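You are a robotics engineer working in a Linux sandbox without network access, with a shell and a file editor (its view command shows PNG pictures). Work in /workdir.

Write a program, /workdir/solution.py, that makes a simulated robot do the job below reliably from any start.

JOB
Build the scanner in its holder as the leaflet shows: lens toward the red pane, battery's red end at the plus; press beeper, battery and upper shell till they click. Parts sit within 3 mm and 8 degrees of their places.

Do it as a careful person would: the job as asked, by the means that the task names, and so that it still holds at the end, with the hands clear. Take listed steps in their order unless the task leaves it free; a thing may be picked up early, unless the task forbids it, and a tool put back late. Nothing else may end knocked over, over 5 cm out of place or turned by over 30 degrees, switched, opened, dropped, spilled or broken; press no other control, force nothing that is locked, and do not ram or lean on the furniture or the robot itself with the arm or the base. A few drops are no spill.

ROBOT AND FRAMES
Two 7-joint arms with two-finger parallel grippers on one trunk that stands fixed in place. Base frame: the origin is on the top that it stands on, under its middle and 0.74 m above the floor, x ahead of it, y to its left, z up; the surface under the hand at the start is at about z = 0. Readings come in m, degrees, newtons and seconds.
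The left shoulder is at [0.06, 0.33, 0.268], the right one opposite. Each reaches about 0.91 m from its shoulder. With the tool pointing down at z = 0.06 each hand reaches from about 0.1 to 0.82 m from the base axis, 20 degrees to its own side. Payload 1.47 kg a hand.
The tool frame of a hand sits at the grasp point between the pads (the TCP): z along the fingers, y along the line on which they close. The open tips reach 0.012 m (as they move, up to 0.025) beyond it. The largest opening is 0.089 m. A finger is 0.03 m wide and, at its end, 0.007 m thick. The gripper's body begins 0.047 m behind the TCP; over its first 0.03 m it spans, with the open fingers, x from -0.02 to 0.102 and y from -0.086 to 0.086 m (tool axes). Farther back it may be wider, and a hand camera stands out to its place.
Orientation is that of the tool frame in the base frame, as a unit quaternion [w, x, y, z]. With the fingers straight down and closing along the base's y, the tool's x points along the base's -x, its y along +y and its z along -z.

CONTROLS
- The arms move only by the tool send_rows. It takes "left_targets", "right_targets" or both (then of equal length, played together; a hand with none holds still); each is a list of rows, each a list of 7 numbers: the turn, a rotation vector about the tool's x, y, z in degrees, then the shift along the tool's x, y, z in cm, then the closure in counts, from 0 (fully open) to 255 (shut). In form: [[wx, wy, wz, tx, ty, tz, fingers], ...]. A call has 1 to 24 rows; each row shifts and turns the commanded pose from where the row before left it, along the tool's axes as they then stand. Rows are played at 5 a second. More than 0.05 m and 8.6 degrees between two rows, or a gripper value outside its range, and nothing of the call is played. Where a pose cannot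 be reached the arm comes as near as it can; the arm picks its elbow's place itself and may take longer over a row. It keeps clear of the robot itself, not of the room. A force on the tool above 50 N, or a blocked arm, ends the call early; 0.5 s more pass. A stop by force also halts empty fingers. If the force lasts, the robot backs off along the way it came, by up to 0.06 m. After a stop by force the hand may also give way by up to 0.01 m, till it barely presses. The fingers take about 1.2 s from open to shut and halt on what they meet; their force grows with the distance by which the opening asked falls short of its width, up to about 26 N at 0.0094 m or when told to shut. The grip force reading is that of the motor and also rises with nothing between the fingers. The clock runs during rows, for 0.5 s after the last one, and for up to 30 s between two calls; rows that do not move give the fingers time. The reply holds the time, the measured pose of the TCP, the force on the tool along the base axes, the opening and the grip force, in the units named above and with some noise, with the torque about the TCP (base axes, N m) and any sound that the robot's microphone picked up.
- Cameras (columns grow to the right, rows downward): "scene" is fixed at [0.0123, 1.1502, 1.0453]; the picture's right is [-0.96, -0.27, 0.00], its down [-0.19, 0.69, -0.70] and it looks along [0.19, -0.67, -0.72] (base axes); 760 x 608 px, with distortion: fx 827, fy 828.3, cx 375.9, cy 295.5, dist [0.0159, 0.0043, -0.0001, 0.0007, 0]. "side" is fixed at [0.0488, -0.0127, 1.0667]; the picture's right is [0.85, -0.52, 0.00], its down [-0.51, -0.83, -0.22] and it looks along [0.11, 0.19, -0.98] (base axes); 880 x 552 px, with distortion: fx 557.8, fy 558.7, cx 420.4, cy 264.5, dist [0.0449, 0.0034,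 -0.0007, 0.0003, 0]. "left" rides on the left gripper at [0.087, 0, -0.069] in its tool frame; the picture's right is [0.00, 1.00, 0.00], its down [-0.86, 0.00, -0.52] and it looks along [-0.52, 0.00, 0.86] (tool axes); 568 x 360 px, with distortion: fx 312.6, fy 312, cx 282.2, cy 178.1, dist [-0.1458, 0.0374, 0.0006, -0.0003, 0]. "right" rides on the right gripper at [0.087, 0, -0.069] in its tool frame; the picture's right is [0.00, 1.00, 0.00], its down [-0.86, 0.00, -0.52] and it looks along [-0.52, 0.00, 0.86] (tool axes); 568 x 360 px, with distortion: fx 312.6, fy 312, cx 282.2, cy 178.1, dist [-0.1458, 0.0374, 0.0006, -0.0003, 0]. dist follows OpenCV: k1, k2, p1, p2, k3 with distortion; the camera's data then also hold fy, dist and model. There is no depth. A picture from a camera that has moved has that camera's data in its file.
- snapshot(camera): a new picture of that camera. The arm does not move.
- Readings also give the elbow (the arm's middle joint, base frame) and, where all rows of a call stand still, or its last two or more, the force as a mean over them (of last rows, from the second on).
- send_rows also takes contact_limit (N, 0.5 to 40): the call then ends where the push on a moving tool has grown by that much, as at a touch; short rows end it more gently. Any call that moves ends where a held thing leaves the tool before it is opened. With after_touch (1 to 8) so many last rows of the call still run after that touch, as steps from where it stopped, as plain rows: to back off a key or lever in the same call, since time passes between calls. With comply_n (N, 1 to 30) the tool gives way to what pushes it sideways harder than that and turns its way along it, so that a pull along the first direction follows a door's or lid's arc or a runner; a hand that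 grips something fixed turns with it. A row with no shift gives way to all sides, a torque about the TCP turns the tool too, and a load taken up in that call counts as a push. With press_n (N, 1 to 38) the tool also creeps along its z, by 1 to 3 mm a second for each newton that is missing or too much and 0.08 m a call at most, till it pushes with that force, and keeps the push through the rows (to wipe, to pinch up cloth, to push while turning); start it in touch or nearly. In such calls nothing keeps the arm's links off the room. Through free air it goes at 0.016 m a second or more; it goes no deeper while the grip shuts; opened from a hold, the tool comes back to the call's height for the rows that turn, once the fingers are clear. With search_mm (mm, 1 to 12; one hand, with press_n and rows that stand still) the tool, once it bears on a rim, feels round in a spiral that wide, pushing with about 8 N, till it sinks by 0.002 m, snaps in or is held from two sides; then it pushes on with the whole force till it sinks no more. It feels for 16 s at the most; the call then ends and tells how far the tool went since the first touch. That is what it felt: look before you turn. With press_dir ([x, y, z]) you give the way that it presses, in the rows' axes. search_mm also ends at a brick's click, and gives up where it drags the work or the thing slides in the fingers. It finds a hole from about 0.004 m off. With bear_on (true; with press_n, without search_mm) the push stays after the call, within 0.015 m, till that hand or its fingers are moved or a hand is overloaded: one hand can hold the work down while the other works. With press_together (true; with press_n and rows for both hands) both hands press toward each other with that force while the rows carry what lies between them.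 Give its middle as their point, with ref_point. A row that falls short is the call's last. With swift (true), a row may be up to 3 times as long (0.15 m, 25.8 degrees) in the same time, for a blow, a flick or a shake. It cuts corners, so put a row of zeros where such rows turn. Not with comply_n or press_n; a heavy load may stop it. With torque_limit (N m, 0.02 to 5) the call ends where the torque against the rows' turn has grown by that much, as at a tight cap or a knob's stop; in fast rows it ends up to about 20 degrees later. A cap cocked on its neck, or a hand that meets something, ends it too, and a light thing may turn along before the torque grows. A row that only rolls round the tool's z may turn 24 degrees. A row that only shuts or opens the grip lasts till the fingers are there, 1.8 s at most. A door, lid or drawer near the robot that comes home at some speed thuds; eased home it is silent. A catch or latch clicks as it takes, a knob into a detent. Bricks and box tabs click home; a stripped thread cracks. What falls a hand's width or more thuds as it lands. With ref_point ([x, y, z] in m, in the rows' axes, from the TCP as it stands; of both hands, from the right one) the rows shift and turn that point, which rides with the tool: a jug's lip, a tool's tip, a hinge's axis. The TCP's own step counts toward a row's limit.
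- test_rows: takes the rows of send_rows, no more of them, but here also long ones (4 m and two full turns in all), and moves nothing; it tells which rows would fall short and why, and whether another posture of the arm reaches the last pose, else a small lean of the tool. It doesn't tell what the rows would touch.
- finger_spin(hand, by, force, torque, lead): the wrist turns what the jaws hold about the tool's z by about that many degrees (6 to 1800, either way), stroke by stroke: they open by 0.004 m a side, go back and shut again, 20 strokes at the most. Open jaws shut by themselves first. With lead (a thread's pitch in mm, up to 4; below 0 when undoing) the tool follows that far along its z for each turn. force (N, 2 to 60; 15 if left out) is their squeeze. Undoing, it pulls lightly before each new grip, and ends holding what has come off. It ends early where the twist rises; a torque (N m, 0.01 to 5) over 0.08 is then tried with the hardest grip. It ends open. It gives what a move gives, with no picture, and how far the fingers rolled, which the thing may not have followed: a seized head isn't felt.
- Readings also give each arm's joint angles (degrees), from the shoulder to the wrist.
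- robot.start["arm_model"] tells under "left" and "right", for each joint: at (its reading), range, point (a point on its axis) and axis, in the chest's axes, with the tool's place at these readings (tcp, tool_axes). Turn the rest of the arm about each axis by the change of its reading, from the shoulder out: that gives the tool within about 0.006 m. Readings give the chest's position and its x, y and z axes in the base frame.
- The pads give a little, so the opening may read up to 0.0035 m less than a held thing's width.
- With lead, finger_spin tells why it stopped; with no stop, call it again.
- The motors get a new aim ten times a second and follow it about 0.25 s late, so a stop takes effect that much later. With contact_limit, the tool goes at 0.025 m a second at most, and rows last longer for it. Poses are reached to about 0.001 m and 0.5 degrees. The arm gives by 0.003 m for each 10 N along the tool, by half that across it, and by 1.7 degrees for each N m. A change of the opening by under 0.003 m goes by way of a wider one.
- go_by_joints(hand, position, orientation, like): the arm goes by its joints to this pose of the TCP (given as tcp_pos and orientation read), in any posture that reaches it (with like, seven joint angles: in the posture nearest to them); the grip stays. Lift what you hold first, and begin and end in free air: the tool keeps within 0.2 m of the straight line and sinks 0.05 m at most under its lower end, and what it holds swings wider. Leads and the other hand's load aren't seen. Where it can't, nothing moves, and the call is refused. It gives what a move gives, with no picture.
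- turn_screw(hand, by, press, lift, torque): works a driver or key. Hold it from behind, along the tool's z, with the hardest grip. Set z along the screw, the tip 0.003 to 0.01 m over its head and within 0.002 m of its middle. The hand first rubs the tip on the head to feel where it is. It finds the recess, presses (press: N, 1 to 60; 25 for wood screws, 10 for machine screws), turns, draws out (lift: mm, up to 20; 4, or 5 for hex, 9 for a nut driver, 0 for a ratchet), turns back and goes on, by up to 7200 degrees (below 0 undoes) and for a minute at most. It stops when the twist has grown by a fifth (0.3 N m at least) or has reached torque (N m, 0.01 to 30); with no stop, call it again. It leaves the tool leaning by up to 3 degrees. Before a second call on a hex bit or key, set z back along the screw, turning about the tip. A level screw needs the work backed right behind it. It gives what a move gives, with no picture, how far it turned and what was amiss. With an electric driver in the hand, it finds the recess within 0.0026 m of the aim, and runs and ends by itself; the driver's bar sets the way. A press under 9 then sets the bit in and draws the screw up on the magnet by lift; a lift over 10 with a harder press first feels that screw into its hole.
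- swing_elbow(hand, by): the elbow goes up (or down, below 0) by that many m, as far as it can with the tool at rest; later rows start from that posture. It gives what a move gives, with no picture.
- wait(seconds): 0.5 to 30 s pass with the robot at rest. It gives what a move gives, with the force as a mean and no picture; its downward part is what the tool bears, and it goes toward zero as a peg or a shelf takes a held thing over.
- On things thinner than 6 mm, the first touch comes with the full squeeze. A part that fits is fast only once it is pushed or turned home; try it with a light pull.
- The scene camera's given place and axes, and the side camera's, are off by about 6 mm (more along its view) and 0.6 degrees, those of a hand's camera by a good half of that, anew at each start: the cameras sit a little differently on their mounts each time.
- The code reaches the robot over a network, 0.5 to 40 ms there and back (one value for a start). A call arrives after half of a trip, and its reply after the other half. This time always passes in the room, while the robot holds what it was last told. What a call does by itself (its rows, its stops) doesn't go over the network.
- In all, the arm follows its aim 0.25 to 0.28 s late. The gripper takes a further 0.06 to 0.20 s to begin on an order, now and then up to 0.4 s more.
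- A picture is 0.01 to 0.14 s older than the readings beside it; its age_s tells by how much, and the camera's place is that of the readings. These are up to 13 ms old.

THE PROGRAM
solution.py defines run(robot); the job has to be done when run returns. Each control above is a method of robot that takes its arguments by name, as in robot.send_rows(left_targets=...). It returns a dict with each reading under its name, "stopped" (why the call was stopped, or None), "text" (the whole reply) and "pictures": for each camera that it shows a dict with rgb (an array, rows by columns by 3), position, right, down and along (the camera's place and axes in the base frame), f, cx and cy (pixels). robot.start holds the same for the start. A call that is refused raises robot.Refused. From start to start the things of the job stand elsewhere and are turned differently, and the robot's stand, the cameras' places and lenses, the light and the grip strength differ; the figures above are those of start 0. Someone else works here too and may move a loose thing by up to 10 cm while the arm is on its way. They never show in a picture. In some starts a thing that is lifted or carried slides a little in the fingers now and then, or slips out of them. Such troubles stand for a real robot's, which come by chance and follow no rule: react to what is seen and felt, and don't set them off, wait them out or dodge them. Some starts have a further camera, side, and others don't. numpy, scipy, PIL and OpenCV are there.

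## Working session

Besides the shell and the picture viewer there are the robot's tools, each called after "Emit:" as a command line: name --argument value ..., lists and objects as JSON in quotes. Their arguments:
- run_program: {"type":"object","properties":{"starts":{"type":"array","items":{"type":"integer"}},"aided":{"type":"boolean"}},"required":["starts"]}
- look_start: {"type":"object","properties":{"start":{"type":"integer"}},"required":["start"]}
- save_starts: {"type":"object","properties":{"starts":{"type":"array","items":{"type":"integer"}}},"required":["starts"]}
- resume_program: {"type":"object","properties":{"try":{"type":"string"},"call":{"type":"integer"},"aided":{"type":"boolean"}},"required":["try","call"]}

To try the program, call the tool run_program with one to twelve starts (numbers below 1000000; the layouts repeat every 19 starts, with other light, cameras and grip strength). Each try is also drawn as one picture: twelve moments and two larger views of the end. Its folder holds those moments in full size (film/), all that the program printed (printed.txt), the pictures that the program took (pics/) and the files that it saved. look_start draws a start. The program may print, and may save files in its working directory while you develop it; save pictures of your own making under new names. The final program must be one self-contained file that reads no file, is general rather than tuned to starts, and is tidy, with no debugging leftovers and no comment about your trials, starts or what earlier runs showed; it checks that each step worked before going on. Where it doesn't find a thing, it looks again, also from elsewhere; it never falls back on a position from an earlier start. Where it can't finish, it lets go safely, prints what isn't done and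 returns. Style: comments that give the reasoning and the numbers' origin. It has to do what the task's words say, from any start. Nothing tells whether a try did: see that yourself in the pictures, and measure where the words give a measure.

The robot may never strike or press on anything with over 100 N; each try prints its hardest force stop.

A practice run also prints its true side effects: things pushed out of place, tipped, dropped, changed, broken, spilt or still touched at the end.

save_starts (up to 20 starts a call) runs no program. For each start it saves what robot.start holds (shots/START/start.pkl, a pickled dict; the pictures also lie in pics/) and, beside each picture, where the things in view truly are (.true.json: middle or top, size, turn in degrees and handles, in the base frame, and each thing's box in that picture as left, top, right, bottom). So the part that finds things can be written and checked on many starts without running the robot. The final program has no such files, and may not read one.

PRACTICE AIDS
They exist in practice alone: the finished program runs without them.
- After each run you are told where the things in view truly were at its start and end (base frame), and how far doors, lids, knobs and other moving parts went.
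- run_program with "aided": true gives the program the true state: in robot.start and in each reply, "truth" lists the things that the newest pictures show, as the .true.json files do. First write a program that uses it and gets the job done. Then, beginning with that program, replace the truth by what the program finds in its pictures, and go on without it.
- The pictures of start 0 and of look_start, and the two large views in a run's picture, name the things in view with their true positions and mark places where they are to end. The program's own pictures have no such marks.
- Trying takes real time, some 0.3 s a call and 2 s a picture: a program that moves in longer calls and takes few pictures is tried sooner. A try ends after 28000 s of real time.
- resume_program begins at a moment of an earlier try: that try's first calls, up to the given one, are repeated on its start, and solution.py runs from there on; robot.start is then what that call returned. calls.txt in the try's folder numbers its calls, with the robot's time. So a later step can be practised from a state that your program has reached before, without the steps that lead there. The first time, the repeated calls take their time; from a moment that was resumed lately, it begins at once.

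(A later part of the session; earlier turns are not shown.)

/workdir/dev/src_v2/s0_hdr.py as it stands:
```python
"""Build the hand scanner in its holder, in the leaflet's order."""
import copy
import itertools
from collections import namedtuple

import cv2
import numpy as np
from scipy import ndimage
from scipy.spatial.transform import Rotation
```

```bash
cd /workdir/src; cat s8_job.py
```

```text
# -------------------------------------------------------------------------------------------------
# The job

ATTEMPTS, REPEATS = 30, 6  # for one part: in all (a new plan after a look counts), and ending the same way
# The hand's x, y, z and lean for four pictures that show one half of the table; what the fingers hide
# in one, another shows.
SURVEY = ((0.32, 0.47, 0.31, 0), (0.48, 0.42, 0.32, 15), (0.46, 0.15, 0.34, 30), (0.33, 0.08, 0.31, 0))
NO_MARKS = -0.1  # marks rated lower belie a pose: a part's outline may fit it though the part is turned
FITS = 0.5  # share of fitting edges: a thing in its right pose gets 0.6 to 0.95, a wrong pose 0.3 or so


class Moved(Failed):
    """A part is not where the plan had it."""


class Job:
    def __init__(self, robot):
        self.cell = Cell(robot)
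        self.arms, self.table, self.places = self.cell.arms, self.cell.table, self.cell.table.places
        self.troubles = (Failed, robot.Refused)
        self.done, self.clicked = set(), self.cell.clicked
        self.holder_views = None  # (arm, pictures) of the holder when all was last well there
        self.survey_shifts = itertools.cycle(((0, 0), (0.04, 15), (-0.04, -15)))  # outward (m) and turn
        self.searches = 0  # since a part was last taken

    @property
    def holder_middle(self):
        return self.places[HOLDER]((0.004, 0.003, 0.025))

    # Finding things

    def survey(self):
        """Pictures of the whole table from high above it, each time from a little elsewhere."""
        shift, turn = next(self.survey_shifts)
        views = [view for arm in self.arms for view in arm.look_from(
            [hand_pose((x, arm.side * (y + shift), z), arm.side * turn, lean) for x, y, z, lean in SURVEY])]
        for view in views:
            view.free = ndimage.minimum_filter(view.free, 21)  # uncalibrated, the fingers' masks are 10 px off
        return views

    def get_bearings(self):
        """Find the leaflet and the holder, calibrate both cameras, then find everything else."""
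        for arm in self.arms:
            arm.rise(0.32)  # over the leaflet, wherever it stands
            arm.rest = arm.q
        for arm in self.arms:
            arm.rest = arm.plan([hand_pose((0.26, 0.53 * arm.side, 0.25), 45 * arm.side)])[1]
            arm.park()
        views = self.survey()
        self.table.sight_mat(views)
        note(f"   mat {self.table.mat.ravel() * 1000}")
        share, pose = self.table.sight_leaflet(views)
        note(f"   leaflet {share:.2f} {sp(pose)}")
        if share < FITS:
            raise Failed("the leaflet was not found")
        self.places[LEAFLET] = pose
        merit, pose = self.table.sight(Finder(HOLDER), views)
        note(f"   holder {merit:.2f} {sp(pose)}")
        if merit < LIKELY:
            raise Failed("the holder was not found")
        self.places[HOLDER] = pose
        for arm in self.arms[::-1]:
            self.calibrate(arm)
        self.take_stock(views)

    def calibrate(self, arm):
        """Fit the camera's mount and the holder's pose to views of the holder from all sides."""
        middle = self.places[HOLDER]((0.008, 0.005, TRAVEL_HEIGHT))
        outward = bearing(middle - arm.kin.shoulder)
        views = arm.look_from([hand_pose(middle + UP * lean * MM / 2, outward + turn, lean) * at(-lean, 0)
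                               for turn, lean in ((-110, 0), (-40, 0), (0, 30), (40, 0), (110, 0))])
        if len(views) < 3:
            raise Failed(f"the {arm.name} hand does not get round the holder")
        holder, share = refine(HOLDER, self.places[HOLDER], views, FLAT, (16, 12, 8, 5, 3, 2, 1.5, 1.5), calibrate=True)
        note(f"   calibrated {arm.name} {len(views)} {sp(holder)} {share:.2f} {sm(arm.mount)}")
        if share < 0.7:
            raise Failed(f"the {arm.name} camera could not be calibrated on the holder")
        self.places[HOLDER], self.holder_views = holder, (arm, views[::2])

    def take_stock(self, views):
        """Note where the loose things are. The plainest come first, so they explain their look-alikes."""
        loose = [part for part in (UPPER, LOWER, TRIGGER, BOARD, SWITCH, ENGINE, BEEPER) if part not in self.done]
        for part in loose:
            self.places.pop(part, None)
        self.knowing(views)
        if UPPER in loose and LOWER in loose:  # they have one outline, so each also fits the other, but less well
            loose[:2] = sorted(loose[:2], key=lambda shell: -self.table.sight(Finder(shell), views)[0])
        for shape in [FULL_RACK] * (RACK not in self.places) + loose:
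            merit, pose = self.table.sight(Finder(shape), views)
            note(f"   stock {getattr(shape, 'name', 'rack'):14} {merit:.2f} {sp(pose)} {versus(shape, pose)}")
            if merit > LIKELY and shape is FULL_RACK:
                self.places[RACK] = pose
                self.places.update({part: pose * part.in_rack for part in PARTS if part.in_rack})
            elif merit > LIKELY:
                self.places[shape] = pose

    def look_round(self, spot, count, height=TRAVEL_HEIGHT, lean=0):
        """(arm, pictures) of a spot from so many sides, as far as an arm gets there."""
        arm, poses = max(((arm, arm.viewpoints(spot, count, height, lean)) for arm in self.arms),
                         key=lambda way: (len(way[1]), not way[0].is_parked(), way[0].side * spot[1]))
        return arm, arm.look_from(poses)

    def knowing(self, views):
        for view in views:
            view.expect(self.table.others())
        return views

    def holder_again(self):
        """The last pictures of the holder, taken anew: a part that has fallen there may have the very
        colours of what it lies on, and then shows only as a change."""
        arm, before = self.holder_views
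        views = arm.look_from([view.hand for view in before], [view.posture for view in before])
        for view in views:
            view.compare(min(before, key=lambda old: old.hand.gap(view.hand)[1]), self.holder_middle)
        return views

    def search(self, part):
        """Find a part that may lie anyhow: first round where it was lost, then all over the table."""
        around, holder, tried, best = self.table.lost.get(part), [], [], (LIKELY, None)
        # If the last find did not lead to a hold, it takes a better one to end the search early.
        enough, self.searches = 1.05 + 0.1 * self.searches, self.searches + 1
        for wide in (False, True)[around is None:]:
            if not holder and (wide or np.linalg.norm(around[:2] - self.holder_middle[:2]) < 0.22):
                holder = self.holder_again()
            if wide:
                views = self.survey()
                self.take_stock(views)  # what is noted of the others may be wrong or stale, and so hide it
            else:
                views = self.look_round(around * (1, 1, 0), 3, 0.22, 10)[1]  # these show 15 cm round it
            upright = [self.places.pop(part)(part.middle)] if part in self.places else []
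            for spot in [*upright, *leads(self.table, part, self.knowing(views) + holder)]:
                if len(tried) >= 3 + 4 * wide or any(np.linalg.norm(spot - other) < 0.02 for other in tried):
                    continue
                tried.append(spot)
                # Slanting views also show the marks on the part's sides.
                views = self.knowing(self.look_round(spot, 4, TRAVEL_HEIGHT, -12)[1])
                if len(views) > 1:
                    near = self.table.floor(spot) == PLATE_TOP * MM
                    merit, pose = locate(self.table, part, views + holder * near, spot, self.cell.random)
                    note(f"   search {part.name} at {spot * 1000} views {len(views)} {merit:.2f} {sp(pose)} {versus(part, pose)}")
                    best = max(best, (merit, pose), key=lambda found: found[0])
                if best[0] > enough:
                    break
            if best[0] > enough:
                break
        if best[1] is None:
            raise Failed(f"the {part.name} was not found")
        self.places[part] = self.table.foot_first(part, best[1])

    # Handling

    def goal(self, part):
        return self.places[HOLDER] * at(0, 0, PLATE_TOP) if part is LOWER else self.places[LOWER] * part.seat

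    def give_up_on(self, part, spot, trouble):
        """Forget where a part is, so that the next attempt begins with a search round a spot."""
        self.table.lose(part, spot)
        raise trouble

    def confirm(self, pick, expected):
        """Look at the part from the hand above it; returns the picture and the part's pose."""
        part, view = pick.grip.part, pick.arm.look()
        if view.shows(expected(part.points)).sum() < 30:
            return view, expected  # a hand that leans back looks past it
        share, pose = self.table.track(part, expected, view)
        marks = view.marks(part, pose, self.table.others(part, pose.t))
        note(f"   confirm {share:.2f} {marks:.2f} {versus(part, pose)}")
        # Marks make up for the faint edges of a mirroring part. Their lack in this one view does not
        # overrule a search, which has seen them from all sides.
        if share + 0.2 * max(marks, 0) < FITS or (marks < NO_MARKS and part not in self.table.lost):
            self.give_up_on(part, expected.t, Moved)
        pose = min(part.twins(pose), key=lambda twin: twin.gap(expected)[1])
        if part is BEEPER and pose.tilt < 45:
            pose = Pose(expected.R, pose.t)  # it is round, so any heading will do
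        self.places[part] = pose
        distance, angle = pose.gap(pick.pose)
        if distance > 8 * MM or angle > 15:
            raise Moved
        return view, pose

    def pick(self, pick):
        """Take a part, looking twice on the way down."""
        arm, grip, part = pick.arm, copy.copy(pick.grip), pick.grip.part
        arm.travel(above(pick.pose * grip.tool), pick.q)
        first, pose = self.confirm(pick, pick.pose)
        arm.open_to(grip.width + pick.spare)
        arm.check_way(pose * grip.tool)
        clear = pose(part.corners)[:, 2].max() - lowest_tip(pose * grip.tool, grip.width) + 4 * MM
        arm.move(backed_off(pose * grip.tool, clear + 0.015), settle=2)
        second, nearer = self.confirm(pick, pose)
        fits = [refine(part, guess, [first, second], FLAT, (3, 2, 1.5), self.table.others(part, pose.t))
                for guess in [nearer] + [pose] * (pose.gap(nearer)[0] < 5 * MM)]
        both = max(fits, key=lambda fit: fit[1])[0]
        pose = Pose(pose.R if part is BEEPER and pose.tilt < 45 else both.R, both.t)
        note(f"   both {versus(part, pose)}")
        target = pose * grip.tool
        arm.align(backed_off(target, clear))
        landed = arm.feel(target, 5, step=0.003)
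        # The joints' friction may leave the hand short, and a flat part has no millimetre to spare.
        if not landed and arm.pose.t[2] > target.t[2] + 0.5 * MM:
            arm.feel(target, 3)
        if arm.pose.t[2] < target.t[2] + 2 * MM:
            arm.set_fingers(SHUT)
        note(f"   shut {arm.width * 1000:.1f} of {grip.width * 1000:.1f} {(arm.pose.t - target.t) * 1000} {landed}")
        if arm.closure != SHUT or abs(arm.width - grip.width) > 2.5 * MM:
            arm.barred.append(target)
            self.give_up_on(part, pose.t, Failed(f"the fingers did not get a proper hold of the {part.name}"))
        # The pads centre and square the part; along and up the pads it stays where it was seen.
        held = grip.tool.inv()
        held.t[::2] = (arm.pose.inv() * pose).t[::2]
        grip.tool, arm.load = held.inv(), grip
        grip.seen, share = refine(part, held, [arm.look().from_hand()], (1e-3, 3, 3, 0.2, 0.2, 0.5), (3, 2, 1.5))
        note(f"   baseline {share:.2f} {sp(held.inv() * grip.seen)}")
        del self.places[part]
        self.table.lost.pop(part, None)
        self.searches = 0

    def check_hold(self, arm):
        """Follow a part that has slid between the pads, by comparing with its picture at the pick.

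        One camera cannot tell a slide along the pads from one across them, so it is taken to be
        downward or upward: that is how weight and pushes act. Returns the picture.
        """
        grip, view = arm.load, arm.look()
        down = -view.hand.R[2] * (1, 0, 1)
        fits = [refine(grip.part, grip.seen.shifted(down * slide * MM), [view.from_hand()],
                       (0.3, 0.3, 1.5, 1e-3, 2, 1e-3), (2.5, 1.5, 1.5)) for slide in range(-4, 13, 2)]
        seen, share = max(fits, key=lambda fit: fit[1] - 8 * fit[0].gap(grip.seen)[0])
        slide = (seen.t - grip.seen.t) @ down
        note(f"   hold {share:.2f} slide {slide * 1000:.1f} width {arm.width * 1000:.1f} true {true_slip(arm)}")
        if share < FITS or abs(arm.width - grip.width) > 2.5 * MM:
            grip.seen = None
            raise Failed(f"the {grip.part.name} has turned in the fingers")
        if abs(slide) > 1.5 * MM:  # less is within the scatter of the fit
            grip.tool = grip.tool.inv().shifted(down * slide).inv()
            grip.seen = grip.seen.shifted(down * slide)
        return view

    def put_down(self, put):
        """Set the held part down on the mat, by feel."""
        arm, part, grip = put.arm, put.grip.part, put.arm.load
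        target = put.pose * put.grip.tool
        arm.travel(above(target), put.q)
        arm.check_way(target)
        arm.move(target.raised(0.025))
        if not arm.feel(target.raised(-0.008), 3):
            raise Failed(f"the {part.name} did not meet the table")
        note(f"   put {(arm.pose.t - target.t) * 1000} true {true_slip(arm)}")
        self.places[part] = standing(part, Pose(put.pose.R, (arm.pose * grip.tool.inv()).t))
        if grip.seen is None or abs(arm.pose.t[2] - target.t[2]) > 4 * MM:
            self.table.lose(part, self.places[part].t)
        arm.open_to(arm.width + put.spare)
        arm.rise()

    def hover(self, arm):
        """Hold the part over its seat and see how it hangs and where the shell is; returns its goal."""
        part = arm.load.part
        arm.move(self.goal(part).raised(0.035) * arm.load.tool)
        view = self.check_hold(arm)
        if part is not LOWER:
            self.refit_shell([view], [(part, view.hand * arm.load.tool.inv())])
        arm.align(self.goal(part).raised(0.015) * arm.load.tool)
        return self.goal(part)

    def feel_round(self, arm, place, radius):
        """Rub the held part round on what it has landed on, so that it drops in where it fits."""
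        if arm.load.part not in (LOWER, UPPER):
            arm.send([STILL] * 2, press_n=8, search_mm=3)
            return
        # That push would tilt a long shell in the fingers and slide it off. It gets a lighter one, in
        # four loops of that radius (mm), and turns a little too: half a degree is 0.8 mm at its ends.
        t = np.arange(1, 25) / 24
        loops = radius * abs(np.sin(np.pi * t)) ** 0.7 * np.exp(2j * np.pi * (4 * t + self.cell.random.random()))
        poses = [place * at(xy.real, xy.imag, 0, turn) for xy, turn in zip(loops, 0.5 * np.sin(6 * np.pi * t))]
        arm.send(arm.rows_through([pose * arm.load.tool for pose in poses], 0.01), press_n=3)

    def insert(self, arm):
        """Feel the held part into its seat.

        Camera and arm together are good to about 1 mm, the fits to about half that. So a part often
        lands on a rim, and the hand then feels round for the opening.
        """
        grip, part = arm.load, arm.load.part

        def height():
            return (goal.inv() * arm.pose * grip.tool.inv()).t[2]

        for _ in range(3):
            goal = self.hover(arm)
            arm.feel(goal.raised(-MM) * grip.tool, 4)
            heights, searches = [np.inf, height()], 0
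            note(f"   landed {(goal.inv() * arm.pose * grip.tool.inv()).t * 1000}")
            while heights[-1] > part.low and not self.has_clicked(part) and searches < 3:
                if heights[-1] < min(part.guided, heights[-2] - 0.35 * MM):
                    arm.push(12)
                else:
                    self.feel_round(arm, goal.raised(heights[-1]), 1.7 + 0.5 * searches)
                    searches += 1
                    note(f"   probe {(goal.inv() * arm.pose * grip.tool.inv()).t * 1000}")
                heights.append(height())
            note(f"   heights {np.array(heights[1:]) * 1000} clicked {part in self.clicked} true {true_slip(arm)}")
            if heights[-1] <= part.low or self.has_clicked(part):
                if not len(part.press):
                    arm.push(8)
                return
        raise Failed(f"the {part.name} does not go into its seat")

    def seat(self, seat):
        """Carry the held part over its seat, set it in and let go."""
        arm, part = seat.arm, seat.grip.part
        arm.travel(above(seat.pose * seat.grip.tool), seat.q)
        arm.check_way(seat.pose * arm.load.tool)
        self.insert(arm)
        self.places[part] = self.goal(part)
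        arm.open_to(arm.width + 4 * MM)
        arm.move(arm.pose.raised(0.03))

    def refit_shell(self, views, hiding=()):
        """The shell has half a millimetre of play in the holder, so follow it from picture to picture."""
        shell = self.places[LOWER]
        seen, share = refine(LOWER, shell, views, FLAT, (3, 2, 1.5), self.table.others(LOWER, shell.t) + list(hiding))
        note(f"   shell {share:.2f} {sp(self.goal(LOWER).inv() * seen)}")
        if share >= FITS and seen.gap(shell)[0] < 2 * MM:
            self.places[LOWER] = Pose.flat(*(seen.t + shell.t) / 2, shell.yaw + wrap(seen.yaw - shell.yaw) / 2)

    def has_clicked(self, part):
        return len(part.press) > 0 and part in self.clicked

    def press(self, seat):
        """Press a part with the shut fingertips till it has clicked and is down all over."""
        arm, part, hand = seat.arm, seat.grip.part, seat.pose * seat.grip.tool
        if arm.pose.gap(hand)[0] > 0.05:
            arm.travel(above(hand), seat.q)
        for spot in self.goal(part)(part.press):
            tip = Pose(hand.R, spot - hand.R[:, 2] * tip_reach(0))
            arm.closure = COUNTS[0]
            arm.move(tip.raised(0.025), settle=5)
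            arm.move(tip.raised(0.008))
            arm.feel(tip.raised(-0.004), 4)
            for force in (10, 16, 24, None):
                height = arm.pose.t[2] - tip.t[2]
                note(f"   press {force} {(arm.pose.t - tip.t) * 1000} clicked {part in self.clicked}")
                if force is None or (height < 2 * MM and part in self.clicked) or height > part.guided:
                    break
                arm.push(force)
            arm.move(tip.raised(0.025))
            if height > 4 * MM:
                break  # it lies on something, and pressing elsewhere would only wedge it
        if height > 2 * MM and part not in self.clicked:
            self.give_up_on(part, spot, Failed(f"the {part.name} did not click"))

    def is_seated(self, part, pose):
        return part.is_near(pose, self.goal(part), 2.5 * MM, 7)

    def inspect(self, part):
        """Check from three sides that a part sits as it should, and that those before it still do."""
        arm, views = self.look_round(self.holder_middle, 3)
        if len(views) < 2:
            raise Failed("neither hand gets round the holder")
        if part is not UPPER:
            self.refit_shell(views)
        amiss = []
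        for other in [UPPER] if part is UPPER else self.done | {part}:
            goal = self.places[other] = self.places[LOWER] if other is LOWER else self.goal(other)
            fits = [refine(other, goal.raised(up), views, (1, 1, 2, 3, 3, 3), (3, 2, 1.5), self.table.others(other, goal.t))
                    for up in (0, 4 * MM)]
            pose, share = max(fits, key=lambda fit: fit[1])
            # Amid the shell's many edges an empty seat gets a share of up to 0.5.
            marks = np.mean([view.marks(other, pose, self.table.others(other, pose.t)) for view in views])
            if share < 0.58 or marks < NO_MARKS or not self.is_seated(other, pose):
                amiss.append(other)
            note(f"   inspect {other.name} {share:.2f} {sp(goal.inv() * pose)} {versus(other, goal)}" + " AMISS" * (other in amiss)) if other is part or other in amiss else None
        for other in amiss:
            self.table.lose(other, self.places[other].t)
        self.done = (self.done | {part}) - set(amiss)
        if not amiss:
            self.holder_views = arm, views

    def fetch(self, planner):
        """Take a part to its seat and return how, or else set it down where that will be easier."""
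        part, pose = planner.part, self.places[planner.part]
        way = planner.direct(pose)
        # A pick at the very end of a joint's range is left to a relay, if there is an easier one.
        relay = planner.relay(pose) if way is None or way[0].cost > 2.5 else None
        if relay is None and way is None:
            for arm in self.arms:
                arm.barred.clear()
            self.give_up_on(part, pose.t, Failed(f"neither arm can take the {part.name} where it lies"))
        if way is None or (relay is not None and relay[0].cost < way[0].cost):
            pick, put = relay
            note(f"   relay {pick.arm.name} {pick.cost:.1f} w {pick.grip.width * 1000:.1f} {sp(pick.pose * pick.grip.tool)} -> {put.cost:.1f} {sp(put.pose)}")
            self.pick(pick)
            self.put_down(put)
            raise Moved
        pick, seat = way
        note(f"   direct {pick.arm.name} {pick.cost:.1f} {seat.cost:.1f} spare {pick.spare}")
        self.pick(pick)
        self.seat(seat)
        return seat

    def fit(self, part):
        """One attempt to get a part from where it is into its seat."""
        self.cell.part = part
        if self.has_clicked(part):
            self.places[part] = self.goal(part)  # pulling at it now would lift the whole scanner
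        elif part not in self.places:
            self.search(part)
        planner = Planner(self.cell, part, self.goal(part))
        if not planner.seats:
            raise Failed(f"neither arm reaches the seat of the {part.name}")
        seat = min(planner.seats, key=lambda seat: seat.cost)
        if not self.is_seated(part, self.places[part]):
            seat = self.fetch(planner)
        if len(part.press):
            self.press(seat)
        self.inspect(part)
        if part not in self.done:
            raise Failed(f"the {part.name} does not sit right")

    def free_hands(self):
        """After a step that went wrong: set down what is held, and lift the hands."""
        for arm in self.arms:
            if arm.closure == SHUT and (not arm.load or self.has_clicked(arm.load.part)):
                arm.open_to(arm.width + 6 * MM)
            arm.rise()
            if arm.load:
                grip = arm.load
                put = next(Planner(self.cell, grip.part, None).puts(arm, grip, arm.pose.t), None)
                if put is None:
                    raise Failed(f"there is no room to set the {grip.part.name} down")
                self.put_down(put)

    def persist(self, step, *arguments):
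        """Repeat a step till it works."""
        failures = Counter()
        for _ in range(ATTEMPTS):
            try:
                self.free_hands()
                return step(*arguments)
            except Moved:
                note("   moved")
            except self.troubles as trouble:
                failures[str(trouble)] += not isinstance(trouble, Dropped)  # a slip is chance
                if failures[str(trouble)] == REPEATS:
                    raise Failed(str(trouble)) from trouble
                print(f"Trying again: {trouble}.")
        raise Failed("too many attempts went wrong")

    @property
    def missing(self):
        return [part for part in PARTS if part not in self.done]

    def build_in(self, part):
        self.persist(self.fit, part)

    def build(self):
        self.persist(self.get_bearings)
        # An inspection may put an earlier part back on the list.
        for _ in range(2 * len(PARTS)):
            if self.missing:
                self.build_in(self.missing[0])

    def withdraw(self):
        """Take the empty hands well clear of the work."""
        for arm in self.arms:
            self.persist(arm.park)

    def let_go(self):
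        """The last resort for a part that could not be set down elsewhere: lower it where it is."""
        for arm in self.arms:
            if arm.load:
                arm.feel(arm.pose.raised(-arm.pose.t[2]), 3, step=0.006)
                arm.open_to(arm.width + SPARES[1])
                arm.rise()


def run(robot):
    job = Job(robot)
    for step in (job.build, job.withdraw, job.let_go):
        try:
            step()
        except job.troubles as trouble:
            print(f"Stopped: {trouble}.")
    missing = [part.name for part in job.missing]
    print("Not fitted: " + ", ".join(missing) + "." if missing else "The scanner is built.")
```

```bash
cd /workdir/src; cat s0_hdr.py s2_things.py s4_table.py
```

```text
"""Build the hand scanner in its holder, in the leaflet's order."""
import contextlib
import copy
import itertools
import re
from collections import Counter, namedtuple

import cv2
import numpy as np
from scipy import ndimage
from scipy.spatial.transform import Rotation



# -------------------------------------------------------------------------------------------------
# The things. Sizes are in mm, measured in the hand cameras' pictures. Each thing's frame lies under
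# the middle of its bounding box; the holder shares the frame of the shell that it takes.

class Part(Shape):
    """A part of the scanner.

    seat: its place in the lower shell's frame. grip: where the middle between the fingertips goes,
    with the fingers closing along its y. width: what they meet there (mm). period: the turn that
    leaves the part looking the same. axis: 1 or 2 if it is round about its y or z. cues: the marks
    that tell its faces apart, each as the face's normal and two spots on it with their colours.
    in_rack: where the rack keeps it. press: where to press it (mm) if it has to click. guided: the
    height over its seat (mm) under which a push leads it in rather than tilting it in the fingers.
    low: the height under which it is in, given that the hold is known to a millimetre or so.
    """

    def __init__(self, name, prisms, seat, grip, width, period=360, axis=None, cues=(), in_rack=None,
                 press=(), guided=9, low=2.5):
        super().__init__(prisms)
        self.name, self.seat, self.grip, self.width = name, seat, grip, width * MM
        self.period, self.axis, self.in_rack, self.press = period, axis, in_rack, np.array(press) * MM
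        self.cues, self.guided, self.low = cues, guided * MM, low * MM
        self.middle, self.size = (self.corners.min(0) + self.corners.max(0)) / 2, np.ptp(self.corners, axis=0)

    def turned(self, pose, R):
        """The pose after a turn about the part's middle, given in its own axes."""
        return pose * Pose(R, self.middle - R @ self.middle)

    def twins(self, pose):
        """All poses in which the part looks as it does in this one."""
        return [pose * at(0, 0, 0, turn) for turn in range(0, 360, self.period)]

    def is_near(self, pose, other, distance, angle):
        """Whether two poses differ by less than that, as far as one could tell."""
        if self.axis is None:
            turn = min(twin.gap(other)[1] for twin in self.twins(pose))
        else:
            turn = np.degrees(np.arccos(np.clip(pose.R[:, self.axis] @ other.R[:, self.axis], -1, 1)))
        return turn < angle and np.linalg.norm(pose(self.middle) - other(self.middle)) < distance

    def unrolled(self, pose):
        """The same pose, with a round part rolled so that one of its cross axes is level."""
        if self.axis is None or abs(pose.R[2, self.axis]) > 0.999:
            return pose
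        axis, top = np.roll(np.eye(3), -self.axis, 0)[:2]
        return self.turned(pose, spin(axis, angle_about(axis, top, pose.R[2])))


def block(x0, x1, y0, y1, z0, z1, colour, edges="tbu", place=Pose()):
    return Prism(rect(x0, x1, y0, y1), z0, z1, colour, edges, place)


def mark(outline, z, colour, place=Pose(), edges="t"):
    return Prism(outline, z, z, colour, edges, place)


def pocket(x0, x1, y0, y1, z0, z1, place=Pose()):
    """The four thin walls of a pocket in the shell; only their crests show."""
    walls = [(x0, x0 + 1, y0, y1), (x1 - 1, x1, y0, y1), (x0, x1, y0, y0 + 1), (x0, x1, y1 - 1, y1)]
    return [block(*wall, z0, z1, "shell", "t", place) for wall in walls]


OUTLINE = [(-38.3, 87.5), (-42.5, 85.1), (-52.2, 48.4), (-49.1, 43.2), (-7.7, 32.8), (2.0, 26.2), (2.0, -68.4),
           (-2.8, -75.8), (-2.8, -83.3), (1.2, -87.4), (39.2, -87.4), (43.2, -83.1), (43.2, -75.6), (38.0, -68.1),
           (38.0, 16.8), (47.2, 31.0), (51.8, 47.8), (50.8, 58.3), (42.3, 66.9)]
BEVELLED = [(-37.6, 85.6), (-41.1, 83.9), (-50.4, 48.6), (-48.0, 44.6), (-7.1, 34.3), (3.6, 27.0), (3.6, -68.8),
            (-1.2, -76.2), (-1.2, -82.6), (1.9, -85.9), (38.4, -85.9), (41.6, -82.5), (41.6, -76.0),
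            (36.4, -68.5), (36.4, 17.3), (45.7, 31.6), (50.2, 48.0), (49.3, 57.6), (41.5, 65.4)]
LOWER_WALLS = [
    [(-50.3, 54.7), (-52, 48.3), (-48.9, 43.2), (-7.5, 32.7), (2.1, 26.3), (2.1, 21.2), (4.3, 21.2), (4.3, 27.5),
     (-6.7, 34.9), (-47.1, 45.1), (-49.4, 48.9), (-48, 54.1)],
    [(2.2, 4), (2.1, -68.3), (-2.8, -75.9), (-2.8, -83.3), (1.3, -87.5), (10.5, -87.5), (10.5, -85), (2, -85),
     (-0.5, -82.4), (-0.5, -76.6), (4.4, -69), (4.5, 4)],
    [(29.7, -87.4), (39.2, -87.4), (43.1, -83.2), (43.1, -75.8), (37.9, -68.2), (37.9, 16.7), (47.3, 31.3),
     (51.8, 47.6), (50.8, 58.2), (42.6, 66.5), (24, 71.2), (23.4, 69), (41.3, 64.5), (48.6, 57.2), (49.5, 47.4),
     (45.3, 32.4), (35.6, 17.2), (35.6, -69), (40.6, -76.4), (40.6, -82.1), (38.1, -84.9), (29.7, -84.9)],
    [(15.4, 74.2), (-37.6, 87.6), (-42.2, 84.9), (-43.8, 78.8), (-41.5, 78.2), (-40.2, 83.4), (-37.4, 85),
     (14.8, 71.8)]]
HEAD = at(0, 0, 0, -15)  # the scanner's head is bent against its handle
PLATE_TOP, RACK_TOP = 12.0, 8.0  # of the holder and the rack
FLOOR, RIM = 4.8, 16.6  # of the lower shell

LOWER = Part(
    "lower shell",
    [Prism(OUTLINE, 2.3, FLOOR, "shell", "b"), Prism(BEVELLED, 0, 2.3, "shell", ""),
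     mark(rect(12, 28, -16.5, -5.5), FLOOR + 0.1, "plus")]
    + pocket(-52.1, -25.4, 38.4, 66.1, FLOOR, 12.8, HEAD) + pocket(12.7, 27.4, 2.7, 22.4, FLOOR, 11.7)
    + [Prism(wall, FLOOR, RIM, "shell", "t") for wall in LOWER_WALLS]
    # The board's posts, the battery's clips and contacts, then the five tongues that guide the upper shell.
    + [Prism(circle(x, y, radius, 8), FLOOR, top, "shell", "")
       for x, y in ((-4.3, 49.2), (38, 48)) for radius, top in ((3.7, 8.7), (1.2, 13))]
    + [block(x - 1.5, x + 1.5, y - 4, y + 4, FLOOR, 19, "shell", "") for x in (9, 31) for y in (-20, -53)]
    + [block(15, 25, y - 0.6, y + 0.6, FLOOR, 20.5, None, "t") for y in (-3.2, -71.5)]
    + [block(-40.5, -31.5, y - 1, y + 1, FLOOR, 22, "shell", "", HEAD) for y in (34, 70)]
    + [block(31.5, 33.5, 44.5, 54, FLOOR, 22, "shell", "", HEAD)]
    + [block(x - 1, x + 1, -66, -57, FLOOR, 22, "shell", "") for x in (6.5, 33.5)],
    seat=Pose(), grip=at(20, -25, 5, 90), width=36, guided=8)

# The seated parts stand 9 to 11 mm over the shell's rim, so the fingertips take their top 8 mm.
# Grips are set off sideways where the 30 mm wide fingers would land on a neighbour, and the three
# plates are held by their ends because no finger fits in beside their faces.
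# The engine's lens sits in its black front, which looks along -x and so toward the pane.
ENGINE = Part(
    "scan engine",
    [block(-10.3, 10.3, -10.75, 10.75, 0, 22, "metal"), mark(rect(-10.3, -3.3, -9.5, 9.5), 22.1, "black"),
     mark(rect(2.5, 22, -9.5, 9.5), 10.4, "black", about_y(-90), ""),
     mark(circle(14.3, 0, 5.3, 16), 10.8, "glass", about_y(-90))],
    seat=HEAD * at(-38.78, 52.27, FLOOR), grip=at(0, 0, 14, 90), width=20.6,
    cues=[(UP, ("black", (-6.8, 0, 22)), ("metal", (1, 0, 22))),
          ((-1, 0, 0), ("glass", (-10.8, 0, 14.3)), ("black", (-10.4, 0, 5.8)))])
PANE = Part(
    "red pane", [block(-14.9, 14.9, -1.9, 1.9, 0, 23, "ruby")],
    seat=HEAD * at(-57.5, 52.27, FLOOR, 90), grip=at(0, 4, 15, 90), width=30, period=180,
    in_rack=at(-24.6, -45, RACK_TOP))
LENS = Part(
    "lamp lens", [block(-6.9, 6.9, -1.9, 1.9, 0, 23, "lime")],
    seat=HEAD * at(0.15, 70.1, FLOOR), grip=at(0, 0, 15, 90), width=14, period=180, in_rack=at(-24.6, 0, RACK_TOP))
BOARD = Part(
    "circuit board",
    [block(-25.6, 25.6, -12.6, 12.6, 0, 1.6, "green", "t")]
    + [mark(circle(x, y, 2.4), 1.7, None) for x, y in ((-20.7, -6.0), (20.45, 3.9))]
    + [mark(rect(*chip), 2.4, None)
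       for chip in ((-23.6, -18.5, 1.4, 8.7), (18.9, 23.1, -9.7, -4.4), (1.8, 9, 7.8, 11.1))]
    + [Prism(circle(9, -2, 8), 1.6, 6, None, "t"), mark(circle(9, -2, 6.3), 6.1, "green"),
       block(-15.5, -1.8, -7.7, 7.7, 1.6, 17, "metal", "tu")],
    seat=HEAD * at(3.78, 52.3, 8.8), grip=at(-8.65, -3, 10, 90), width=13.7, guided=5)
BEEPER = Part(
    "beeper", [Prism(circle(0, 0, 5.45), 0, 16, "black"), mark(circle(0, 0, 1.9, 12), 16.1, "gold")],
    seat=BOARD.seat * at(9, -2, 1.6), grip=at(7, -0.4, 10.5, -3), width=11, period=30, axis=2,
    cues=[(UP, ("gold", (0, 0, 16)), ("black", (3.8, 0, 16)))], press=[(7, 0, 16)])
SWITCH = Part(
    "trigger switch",
    [block(-4.5, 4.5, -7, 7, 0, 21, "white")]
    + [mark(rect(12.3, 16.1, -1.9, 1.9), 4.6, "plus", at(0, 0, 0, turn) * about_y(-90)) for turn in (0, 180)],
    seat=at(20, 12.56, FLOOR), grip=at(0, 3, 14, 90), width=9, period=180,
    cues=[((side, 0, 0), ("plus", (4.5 * side, 0, 14.2)), ("white", (4.5 * side, 0, 18.5))) for side in (1, -1)])
TRIGGER = Part(
    "trigger",
    [Prism([(8.4, -10.8), (8.4, 10.8), (4.5, 10.8), (4.5, 7.3), (-4.4, 7.3), (-5.6, 1.1), (-8.7, -6.1), (-8.3, -7.3),
            (4.5, -7.3), (4.5, -10.8)], 0, 22, "orange")],
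    seat=at(0.45, 12.56, FLOOR), grip=at(-2, 0, 14), width=21.6)
# The battery's red end and the shell's plus both lie toward +y.
BATTERY = Part(
    "battery",
    [Prism(circle(0, 0, 9), y0, y1, colour, place=at(0, 0, 9) * about_x(-90))
     for y0, y1, colour in ((-32.5, 20, "blue"), (20, 32.5, "red"))],
    seat=at(20.04, -37.2, 7.6), grip=at(0, 0, 6, 90), width=18, axis=1, in_rack=at(30.7, 0, RACK_TOP),
    cues=[(n, ("red", np.add((0, 26, 9), 9 * n)), ("blue", np.add((0, -26, 9), 9 * n)))
          for n in apply(spin([0, 1, 0], np.arange(0.0, 360, 90)), UP)],
    press=[(0, 0, 18)], guided=8, low=5.5)  # the fingers land on the shell's rim 4 mm before the battery is down
CONTACT = Part(
    "contact plate",
    [block(-11.9, 11.9, -1.9, 1.9, 0, 23, "steel")]
    + [block(x, x + 5.2, -2, 2, 4.3, 23.1, "gold", "bu") for x in (-7.6, 2.4)],
    seat=at(20.08, -82.2, FLOOR), grip=at(0, -4, 15, 90), width=24, period=180, in_rack=at(-24.6, 45, RACK_TOP),
    cues=[((0, side, 0), ("gold", (5, 2 * side, 20.8)), ("steel", (0, 2 * side, 20.8))) for side in (1, -1)])
UPPER = Part(
    "upper shell",
    [Prism(OUTLINE, 0, 15.5, "shell", "tb"), Prism(BEVELLED, 15.5, 17, "shell", ""),
     mark(rect(-22, 22, -9, 9), 17.1, "label", at(0.4, 54.2, 0, -15))]
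    + [mark(rect(9.2, 31.3, -10.9 - 8 * k, -7.9 - 8 * k), 17.1, "shell") for k in range(7)],
    seat=at(0, 0, 16.7), grip=at(20, -13, 5, 90), width=36,
    press=[(18, 15, 17), (-25, 60, 17), (28, 48, 17), (20, -62, 17)], guided=8, low=3)

# In the leaflet's order.
PARTS = [LOWER, ENGINE, PANE, LENS, BOARD, BEEPER, SWITCH, TRIGGER, BATTERY, CONTACT, UPPER]

HOLDER = Shape(
    [block(-71.6, 71.5, -102.8, 106.2, 0, PLATE_TOP, "steel", ""), mark(OUTLINE, PLATE_TOP + 0.01, "yellow")]
    + [Prism(circle(x, y, 5, 8), PLATE_TOP, PLATE_TOP + 11, None, "")
       for x, y in ((-47, 85), (-13.5, 87), (-28, 34.5), (54, 37.5), (-2.5, -61), (44, -61), (6.5, -91), (34.7, -91))])
RACK = Shape(
    [block(-55, 55, -70, 70, 0, RACK_TOP, "wood", "t")]
    + [block(x, x + 4, -28, 28, RACK_TOP, 13, "wood", "t") for x in (16.9, 40.6)]
    + [block(-24.6 + side * half - 3, -24.6 + side * half + 3, y - 4.5, y + 4.5, RACK_TOP, 16, "wood", "")
       for y, half in ((-45, 14.9), (0, 6.9), (45, 11.9)) for side in (1, -1)])
# The empty rack looks nearly the same from both ends; with its parts it does not.
FULL_RACK = Shape(RACK.prisms + [prism for part in (BATTERY, PANE, LENS) for prism in part.placed(part.in_rack)])

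# The leaflet is a leaning sheet on a flat foot; its frame lies under the middle of its lower edge.
LEAFLET_WIDTH, LEAFLET_HEIGHT, LEAFLET_SLOPE = 420.0, 265.0, 60.0
LEAFLET = Shape([mark(rect(-210, 210, 0, 306), -0.1, None, about_x(LEAFLET_SLOPE)),
                 mark(rect(-210, 210, 0, 193), 0, None, edges="")], spacing=5)


# Measured in the pictures: how far the window sill juts out over the mat's far edge, and the aisle
# between the mat and the benches on either side, which bear things up to that height.
SILL, AISLE, NEIGHBOURS = 0.06, 0.2, 0.2
# A sighting's merit is its colour score plus its share of fitting edges. The right thing gets 1.1
# to 1.8, a wrong one mostly less than 1.
SURE, LIKELY = 1.5, 0.9
# The ways a part can lie, by stages: upright, on its four sides, upside down.
RESTS = [[Pose()], [about_x(90), about_x(-90), about_y(90), about_y(-90)], [about_x(180)]]


def standing(shape, pose, level=0.0):
    """The pose moved up or down till the shape stands on that level."""
    return pose.raised(level - pose(shape.corners)[:, 2].min())


class Relief:
    """The heights of things over the table in cells of 1 mm, widened by a margin (mm)."""

    CORNER = np.array([-0.3, -0.9])

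    def __init__(self, things, margin):
        heights = np.zeros((1900, 1200), np.float32)
        solids = [pose(solid.corners) for shape, pose in things for solid in shape.solids]
        for corners in sorted(solids, key=lambda c: c[:, 2].max()):
            cells, half = self.cells(corners), len(corners) // 2
            upright = abs(cells[half:] - cells[:half]).max() <= 1
            cv2.fillPoly(heights, [cells[half:] if upright else cv2.convexHull(cells)], corners[:, 2].max())
        self.heights = cv2.dilate(heights, cv2.getStructuringElement(cv2.MORPH_ELLIPSE, (2 * margin + 1,) * 2))

    def cells(self, points):
        return np.clip(np.round((points[..., :2] - self.CORNER) / MM), 0, (1199, 1899)).astype(np.int32)

    def room(self, points):
        """How far each point is, sideways, from the nearest thing."""
        cells = self.cells(points)
        return cv2.distanceTransform(np.uint8(self.heights == 0), cv2.DIST_L2, 5)[cells[..., 1], cells[..., 0]] * MM

    def gap(self, points):
        """How far each point is above what lies under it."""
        cells = self.cells(points)
        return points[..., 2] - self.heights[cells[..., 1], cells[..., 0]]


class Table:
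    """Where things are, as far as the pictures have shown."""

    def __init__(self):
        self.places = {}
        self.lost = {}  # for each part that has no place, the spot near which it was last
        self.mat = np.array([(-0.1, -0.6), (0.67, 0.6)])  # two opposite corners; a careful guess till it is seen

    def lose(self, part, spot):
        self.places.pop(part, None)
        self.lost[part] = np.array(spot)

    def foot_first(self, part, pose):
        """A plain plate looks the same upside down. One that has toppled has its foot nearer to where it was lost."""
        if part not in (PANE, LENS):
            return pose
        spot = self.lost.get(part, pose.t)
        return min(pose, part.turned(pose, about_x(180).R),
                   key=lambda guess: np.linalg.norm((guess.t - spot)[:2]) + 3 * guess.t[2])

    def others(self, but=None, near=None):
        return [(shape, pose) for shape, pose in self.places.items() if shape is not but
                and (near is None or np.linalg.norm(pose(shape.corners) - near, axis=1).min() < 0.1)]

    def floor(self, spot):
        """The height of what a loose thing at this spot stands on."""
        for shape, top in ((HOLDER, PLATE_TOP), (RACK, RACK_TOP)):
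            if shape in self.places and inside(self.places[shape].inv()([(*spot[:2], 0)]), shape.prisms[0].v)[0]:
                return top * MM
        return 0.0

    def inset(self, points):
        """How far points lie inside the mat's edges."""
        return np.minimum(points[..., :2] - self.mat[0], self.mat[1] - points[..., :2]).min(-1)

    def distance(self, points):
        """How far points are from the leaflet, the window sill and the things on other benches."""
        if LEAFLET not in self.places:
            # Until it is found, it may stand anywhere in the far half of the table.
            gap = np.maximum(0.38 - points[..., 0], points[..., 2] - LEAFLET_HEIGHT * MM)
        else:
            x, y, z = np.moveaxis(self.places[LEAFLET].inv()(points), -1, 0)
            slope = np.radians(LEAFLET_SLOPE)
            across = np.maximum(z * np.cos(slope) - y * np.sin(slope), z - LEAFLET_HEIGHT * MM)
            beside = abs(x) - LEAFLET_WIDTH * MM / 2
            gap = np.where((across > 0) & (beside > 0), np.hypot(across, beside), np.maximum(across, beside))
        benches = np.maximum(self.inset(points * (0, 1, 0) + (0.3, 0, 0)) + AISLE, points[..., 2] - NEIGHBOURS)
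        return np.min([gap, benches, self.mat[1, 0] - SILL - points[..., 0]], 0)

    def explains(self, view, points, but):
        """Which of the points show a known thing in this view, give or take 4 mm."""
        rays = (points[:, None] + np.c_[circle(0, 0, 4 * MM, 4), np.zeros(4)]).reshape(-1, 3) - view.pose.t
        met = np.zeros(len(rays), bool)
        for shape, pose in self.others(but) if len(rays) else ():
            met |= shape.paint(pose.inv()(view.pose.t), rays @ pose.R)[0]
        return met.reshape(-1, 4).any(1)

    def sight(self, finder, views):
        """The best (merit, pose) of a thing that stands on the mat, apart from where known things are."""
        shape, spots = finder.shape, []
        for view in views:
            points, peaks = finder.spots(view, self.mat.T.ravel())
            new = ~self.explains(view, points, shape) & (self.inset(points) > 0.03)
            spots += [(peak, view, point[:2]) for point, peak in zip(points[new], peaks[new])]
        best = 0.0, None
        for _, view, spot in sorted(spots, key=lambda found: -found[0])[:25]:
            score, share, pose = finder.examine(view, spot, 0.0, ())
            middle = pose(shape.corners.mean(0))[None]
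            if score + share > best[0] and self.inset(pose.t) > 0.03 and not self.explains(view, middle, shape)[0]:
                best = max(best, (score + self.agreement(shape, pose, views), pose), key=lambda found: found[0])
            if best[0] > SURE:
                break
        return best

    def sight_mat(self, views):
        """Note how far the mat reaches. Its edges run along the base's axes."""
        points = box_points([(-0.3, -1, 0), (0.9, 1, 0)], (241, 401, 1)).reshape(401, 241, 3)
        patches = ndimage.label(ndimage.binary_opening(np.any([view.is_mat(points) for view in views], 0), None, 4))[0]
        points = points[patches == np.bincount(patches[patches > 0], minlength=1).argmax()]
        self.mat = np.percentile(points[:, :2], (0.3, 99.7), axis=0)

    def sight_leaflet(self, views):
        """(edge share, pose) of the leaflet, which faces the robot from the far half of the table.

        No one picture need show all of it, so all such places are rated over all views: by the paper
        15 mm inside its lower and side edges, less that 15 mm outside them.
        """
        probes = [[(x, inset, 0) for x in range(-190, 191, 38)]
                  + [(side * (LEAFLET_WIDTH / 2 - inset), y, 0) for side in (1, -1) for y in range(30, 300, 50)]
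                  for inset in (15, -15)]
        probes = about_x(LEAFLET_SLOPE)(np.array(probes) * MM)
        places = box_points([(0.36, -0.35, -130), (0.64, 0.55, -50)], (20, 37, 17))
        points = np.einsum("nij,skj->snki", spin(UP, places[:, 2]), probes) + places[:, None] * (1, 1, 0)
        score = 0
        for view in views:
            inner, outer = (view.likeness(["paper"], side)["paper"] for side in points)
            score = score + ((inner - outer) * view.shows(points).all(0)).sum(1)
        x, y, yaw = places[np.argmax(score)]
        pose = refine(LEAFLET, Pose.flat(x, y, 0, yaw), views, FLAT, (16, 12, 8, 5))[0]
        return self.agreement(LEAFLET, pose, views), pose

    def agreement(self, shape, pose, views):
        """The share of a thing's edges that fit, over all views that should show it. A look-alike at
        another depth fails in the other views, and so does a thing of which little shows at all."""
        others, count, fitting = self.others(shape, pose.t), 0, 0.0
        for view in views:
            shown = len(shape.visible(pose, view, others))
            seen, share = refine(shape, pose, [view], FLAT, (6, 4, 2, 1.5), others)
            count, fitting = count + shown, fitting + shown * share * (seen.gap(pose)[0] < 0.02)
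        return fitting / max(count, 0.25 * len(shape.points))

    def track(self, shape, expected, view):
        """(edge share, pose) of a thing seen from close by, at or near its expected pose.

        Edges alone keep hold of things that mirror or are partly out of view; the colours catch a
        thing that is shifted or faces another way.
        """
        finder, others = Finder(shape, Pose(expected.R)), self.others(shape, expected.t)
        pose, share = refine(shape, expected, [view], FLAT, (6, 4, 2.5, 1.5), others)
        *spot, level = pose.t - spin(UP, (pose * finder.rest.inv()).yaw) @ finder.rest.t
        score = Finder.rate(shape, pose, view)
        score2, share2, pose2 = finder.examine(view, np.array(spot), level, others)
        note(f"      track {score:.2f}/{share:.2f} {sp(pose)} | {score2:.2f}/{share2:.2f} {sp(pose2)}")
        # Colours cannot place a thing to a few mm, so they only count between poses that differ by more.
        differs = np.greater(pose.gap(pose2), (8 * MM, 30)).any()
        better = share2 + differs * (score2 - score) > share + 0.03 and share2 > share - 0.1
        return (share2, pose2) if better else (share, pose)
```

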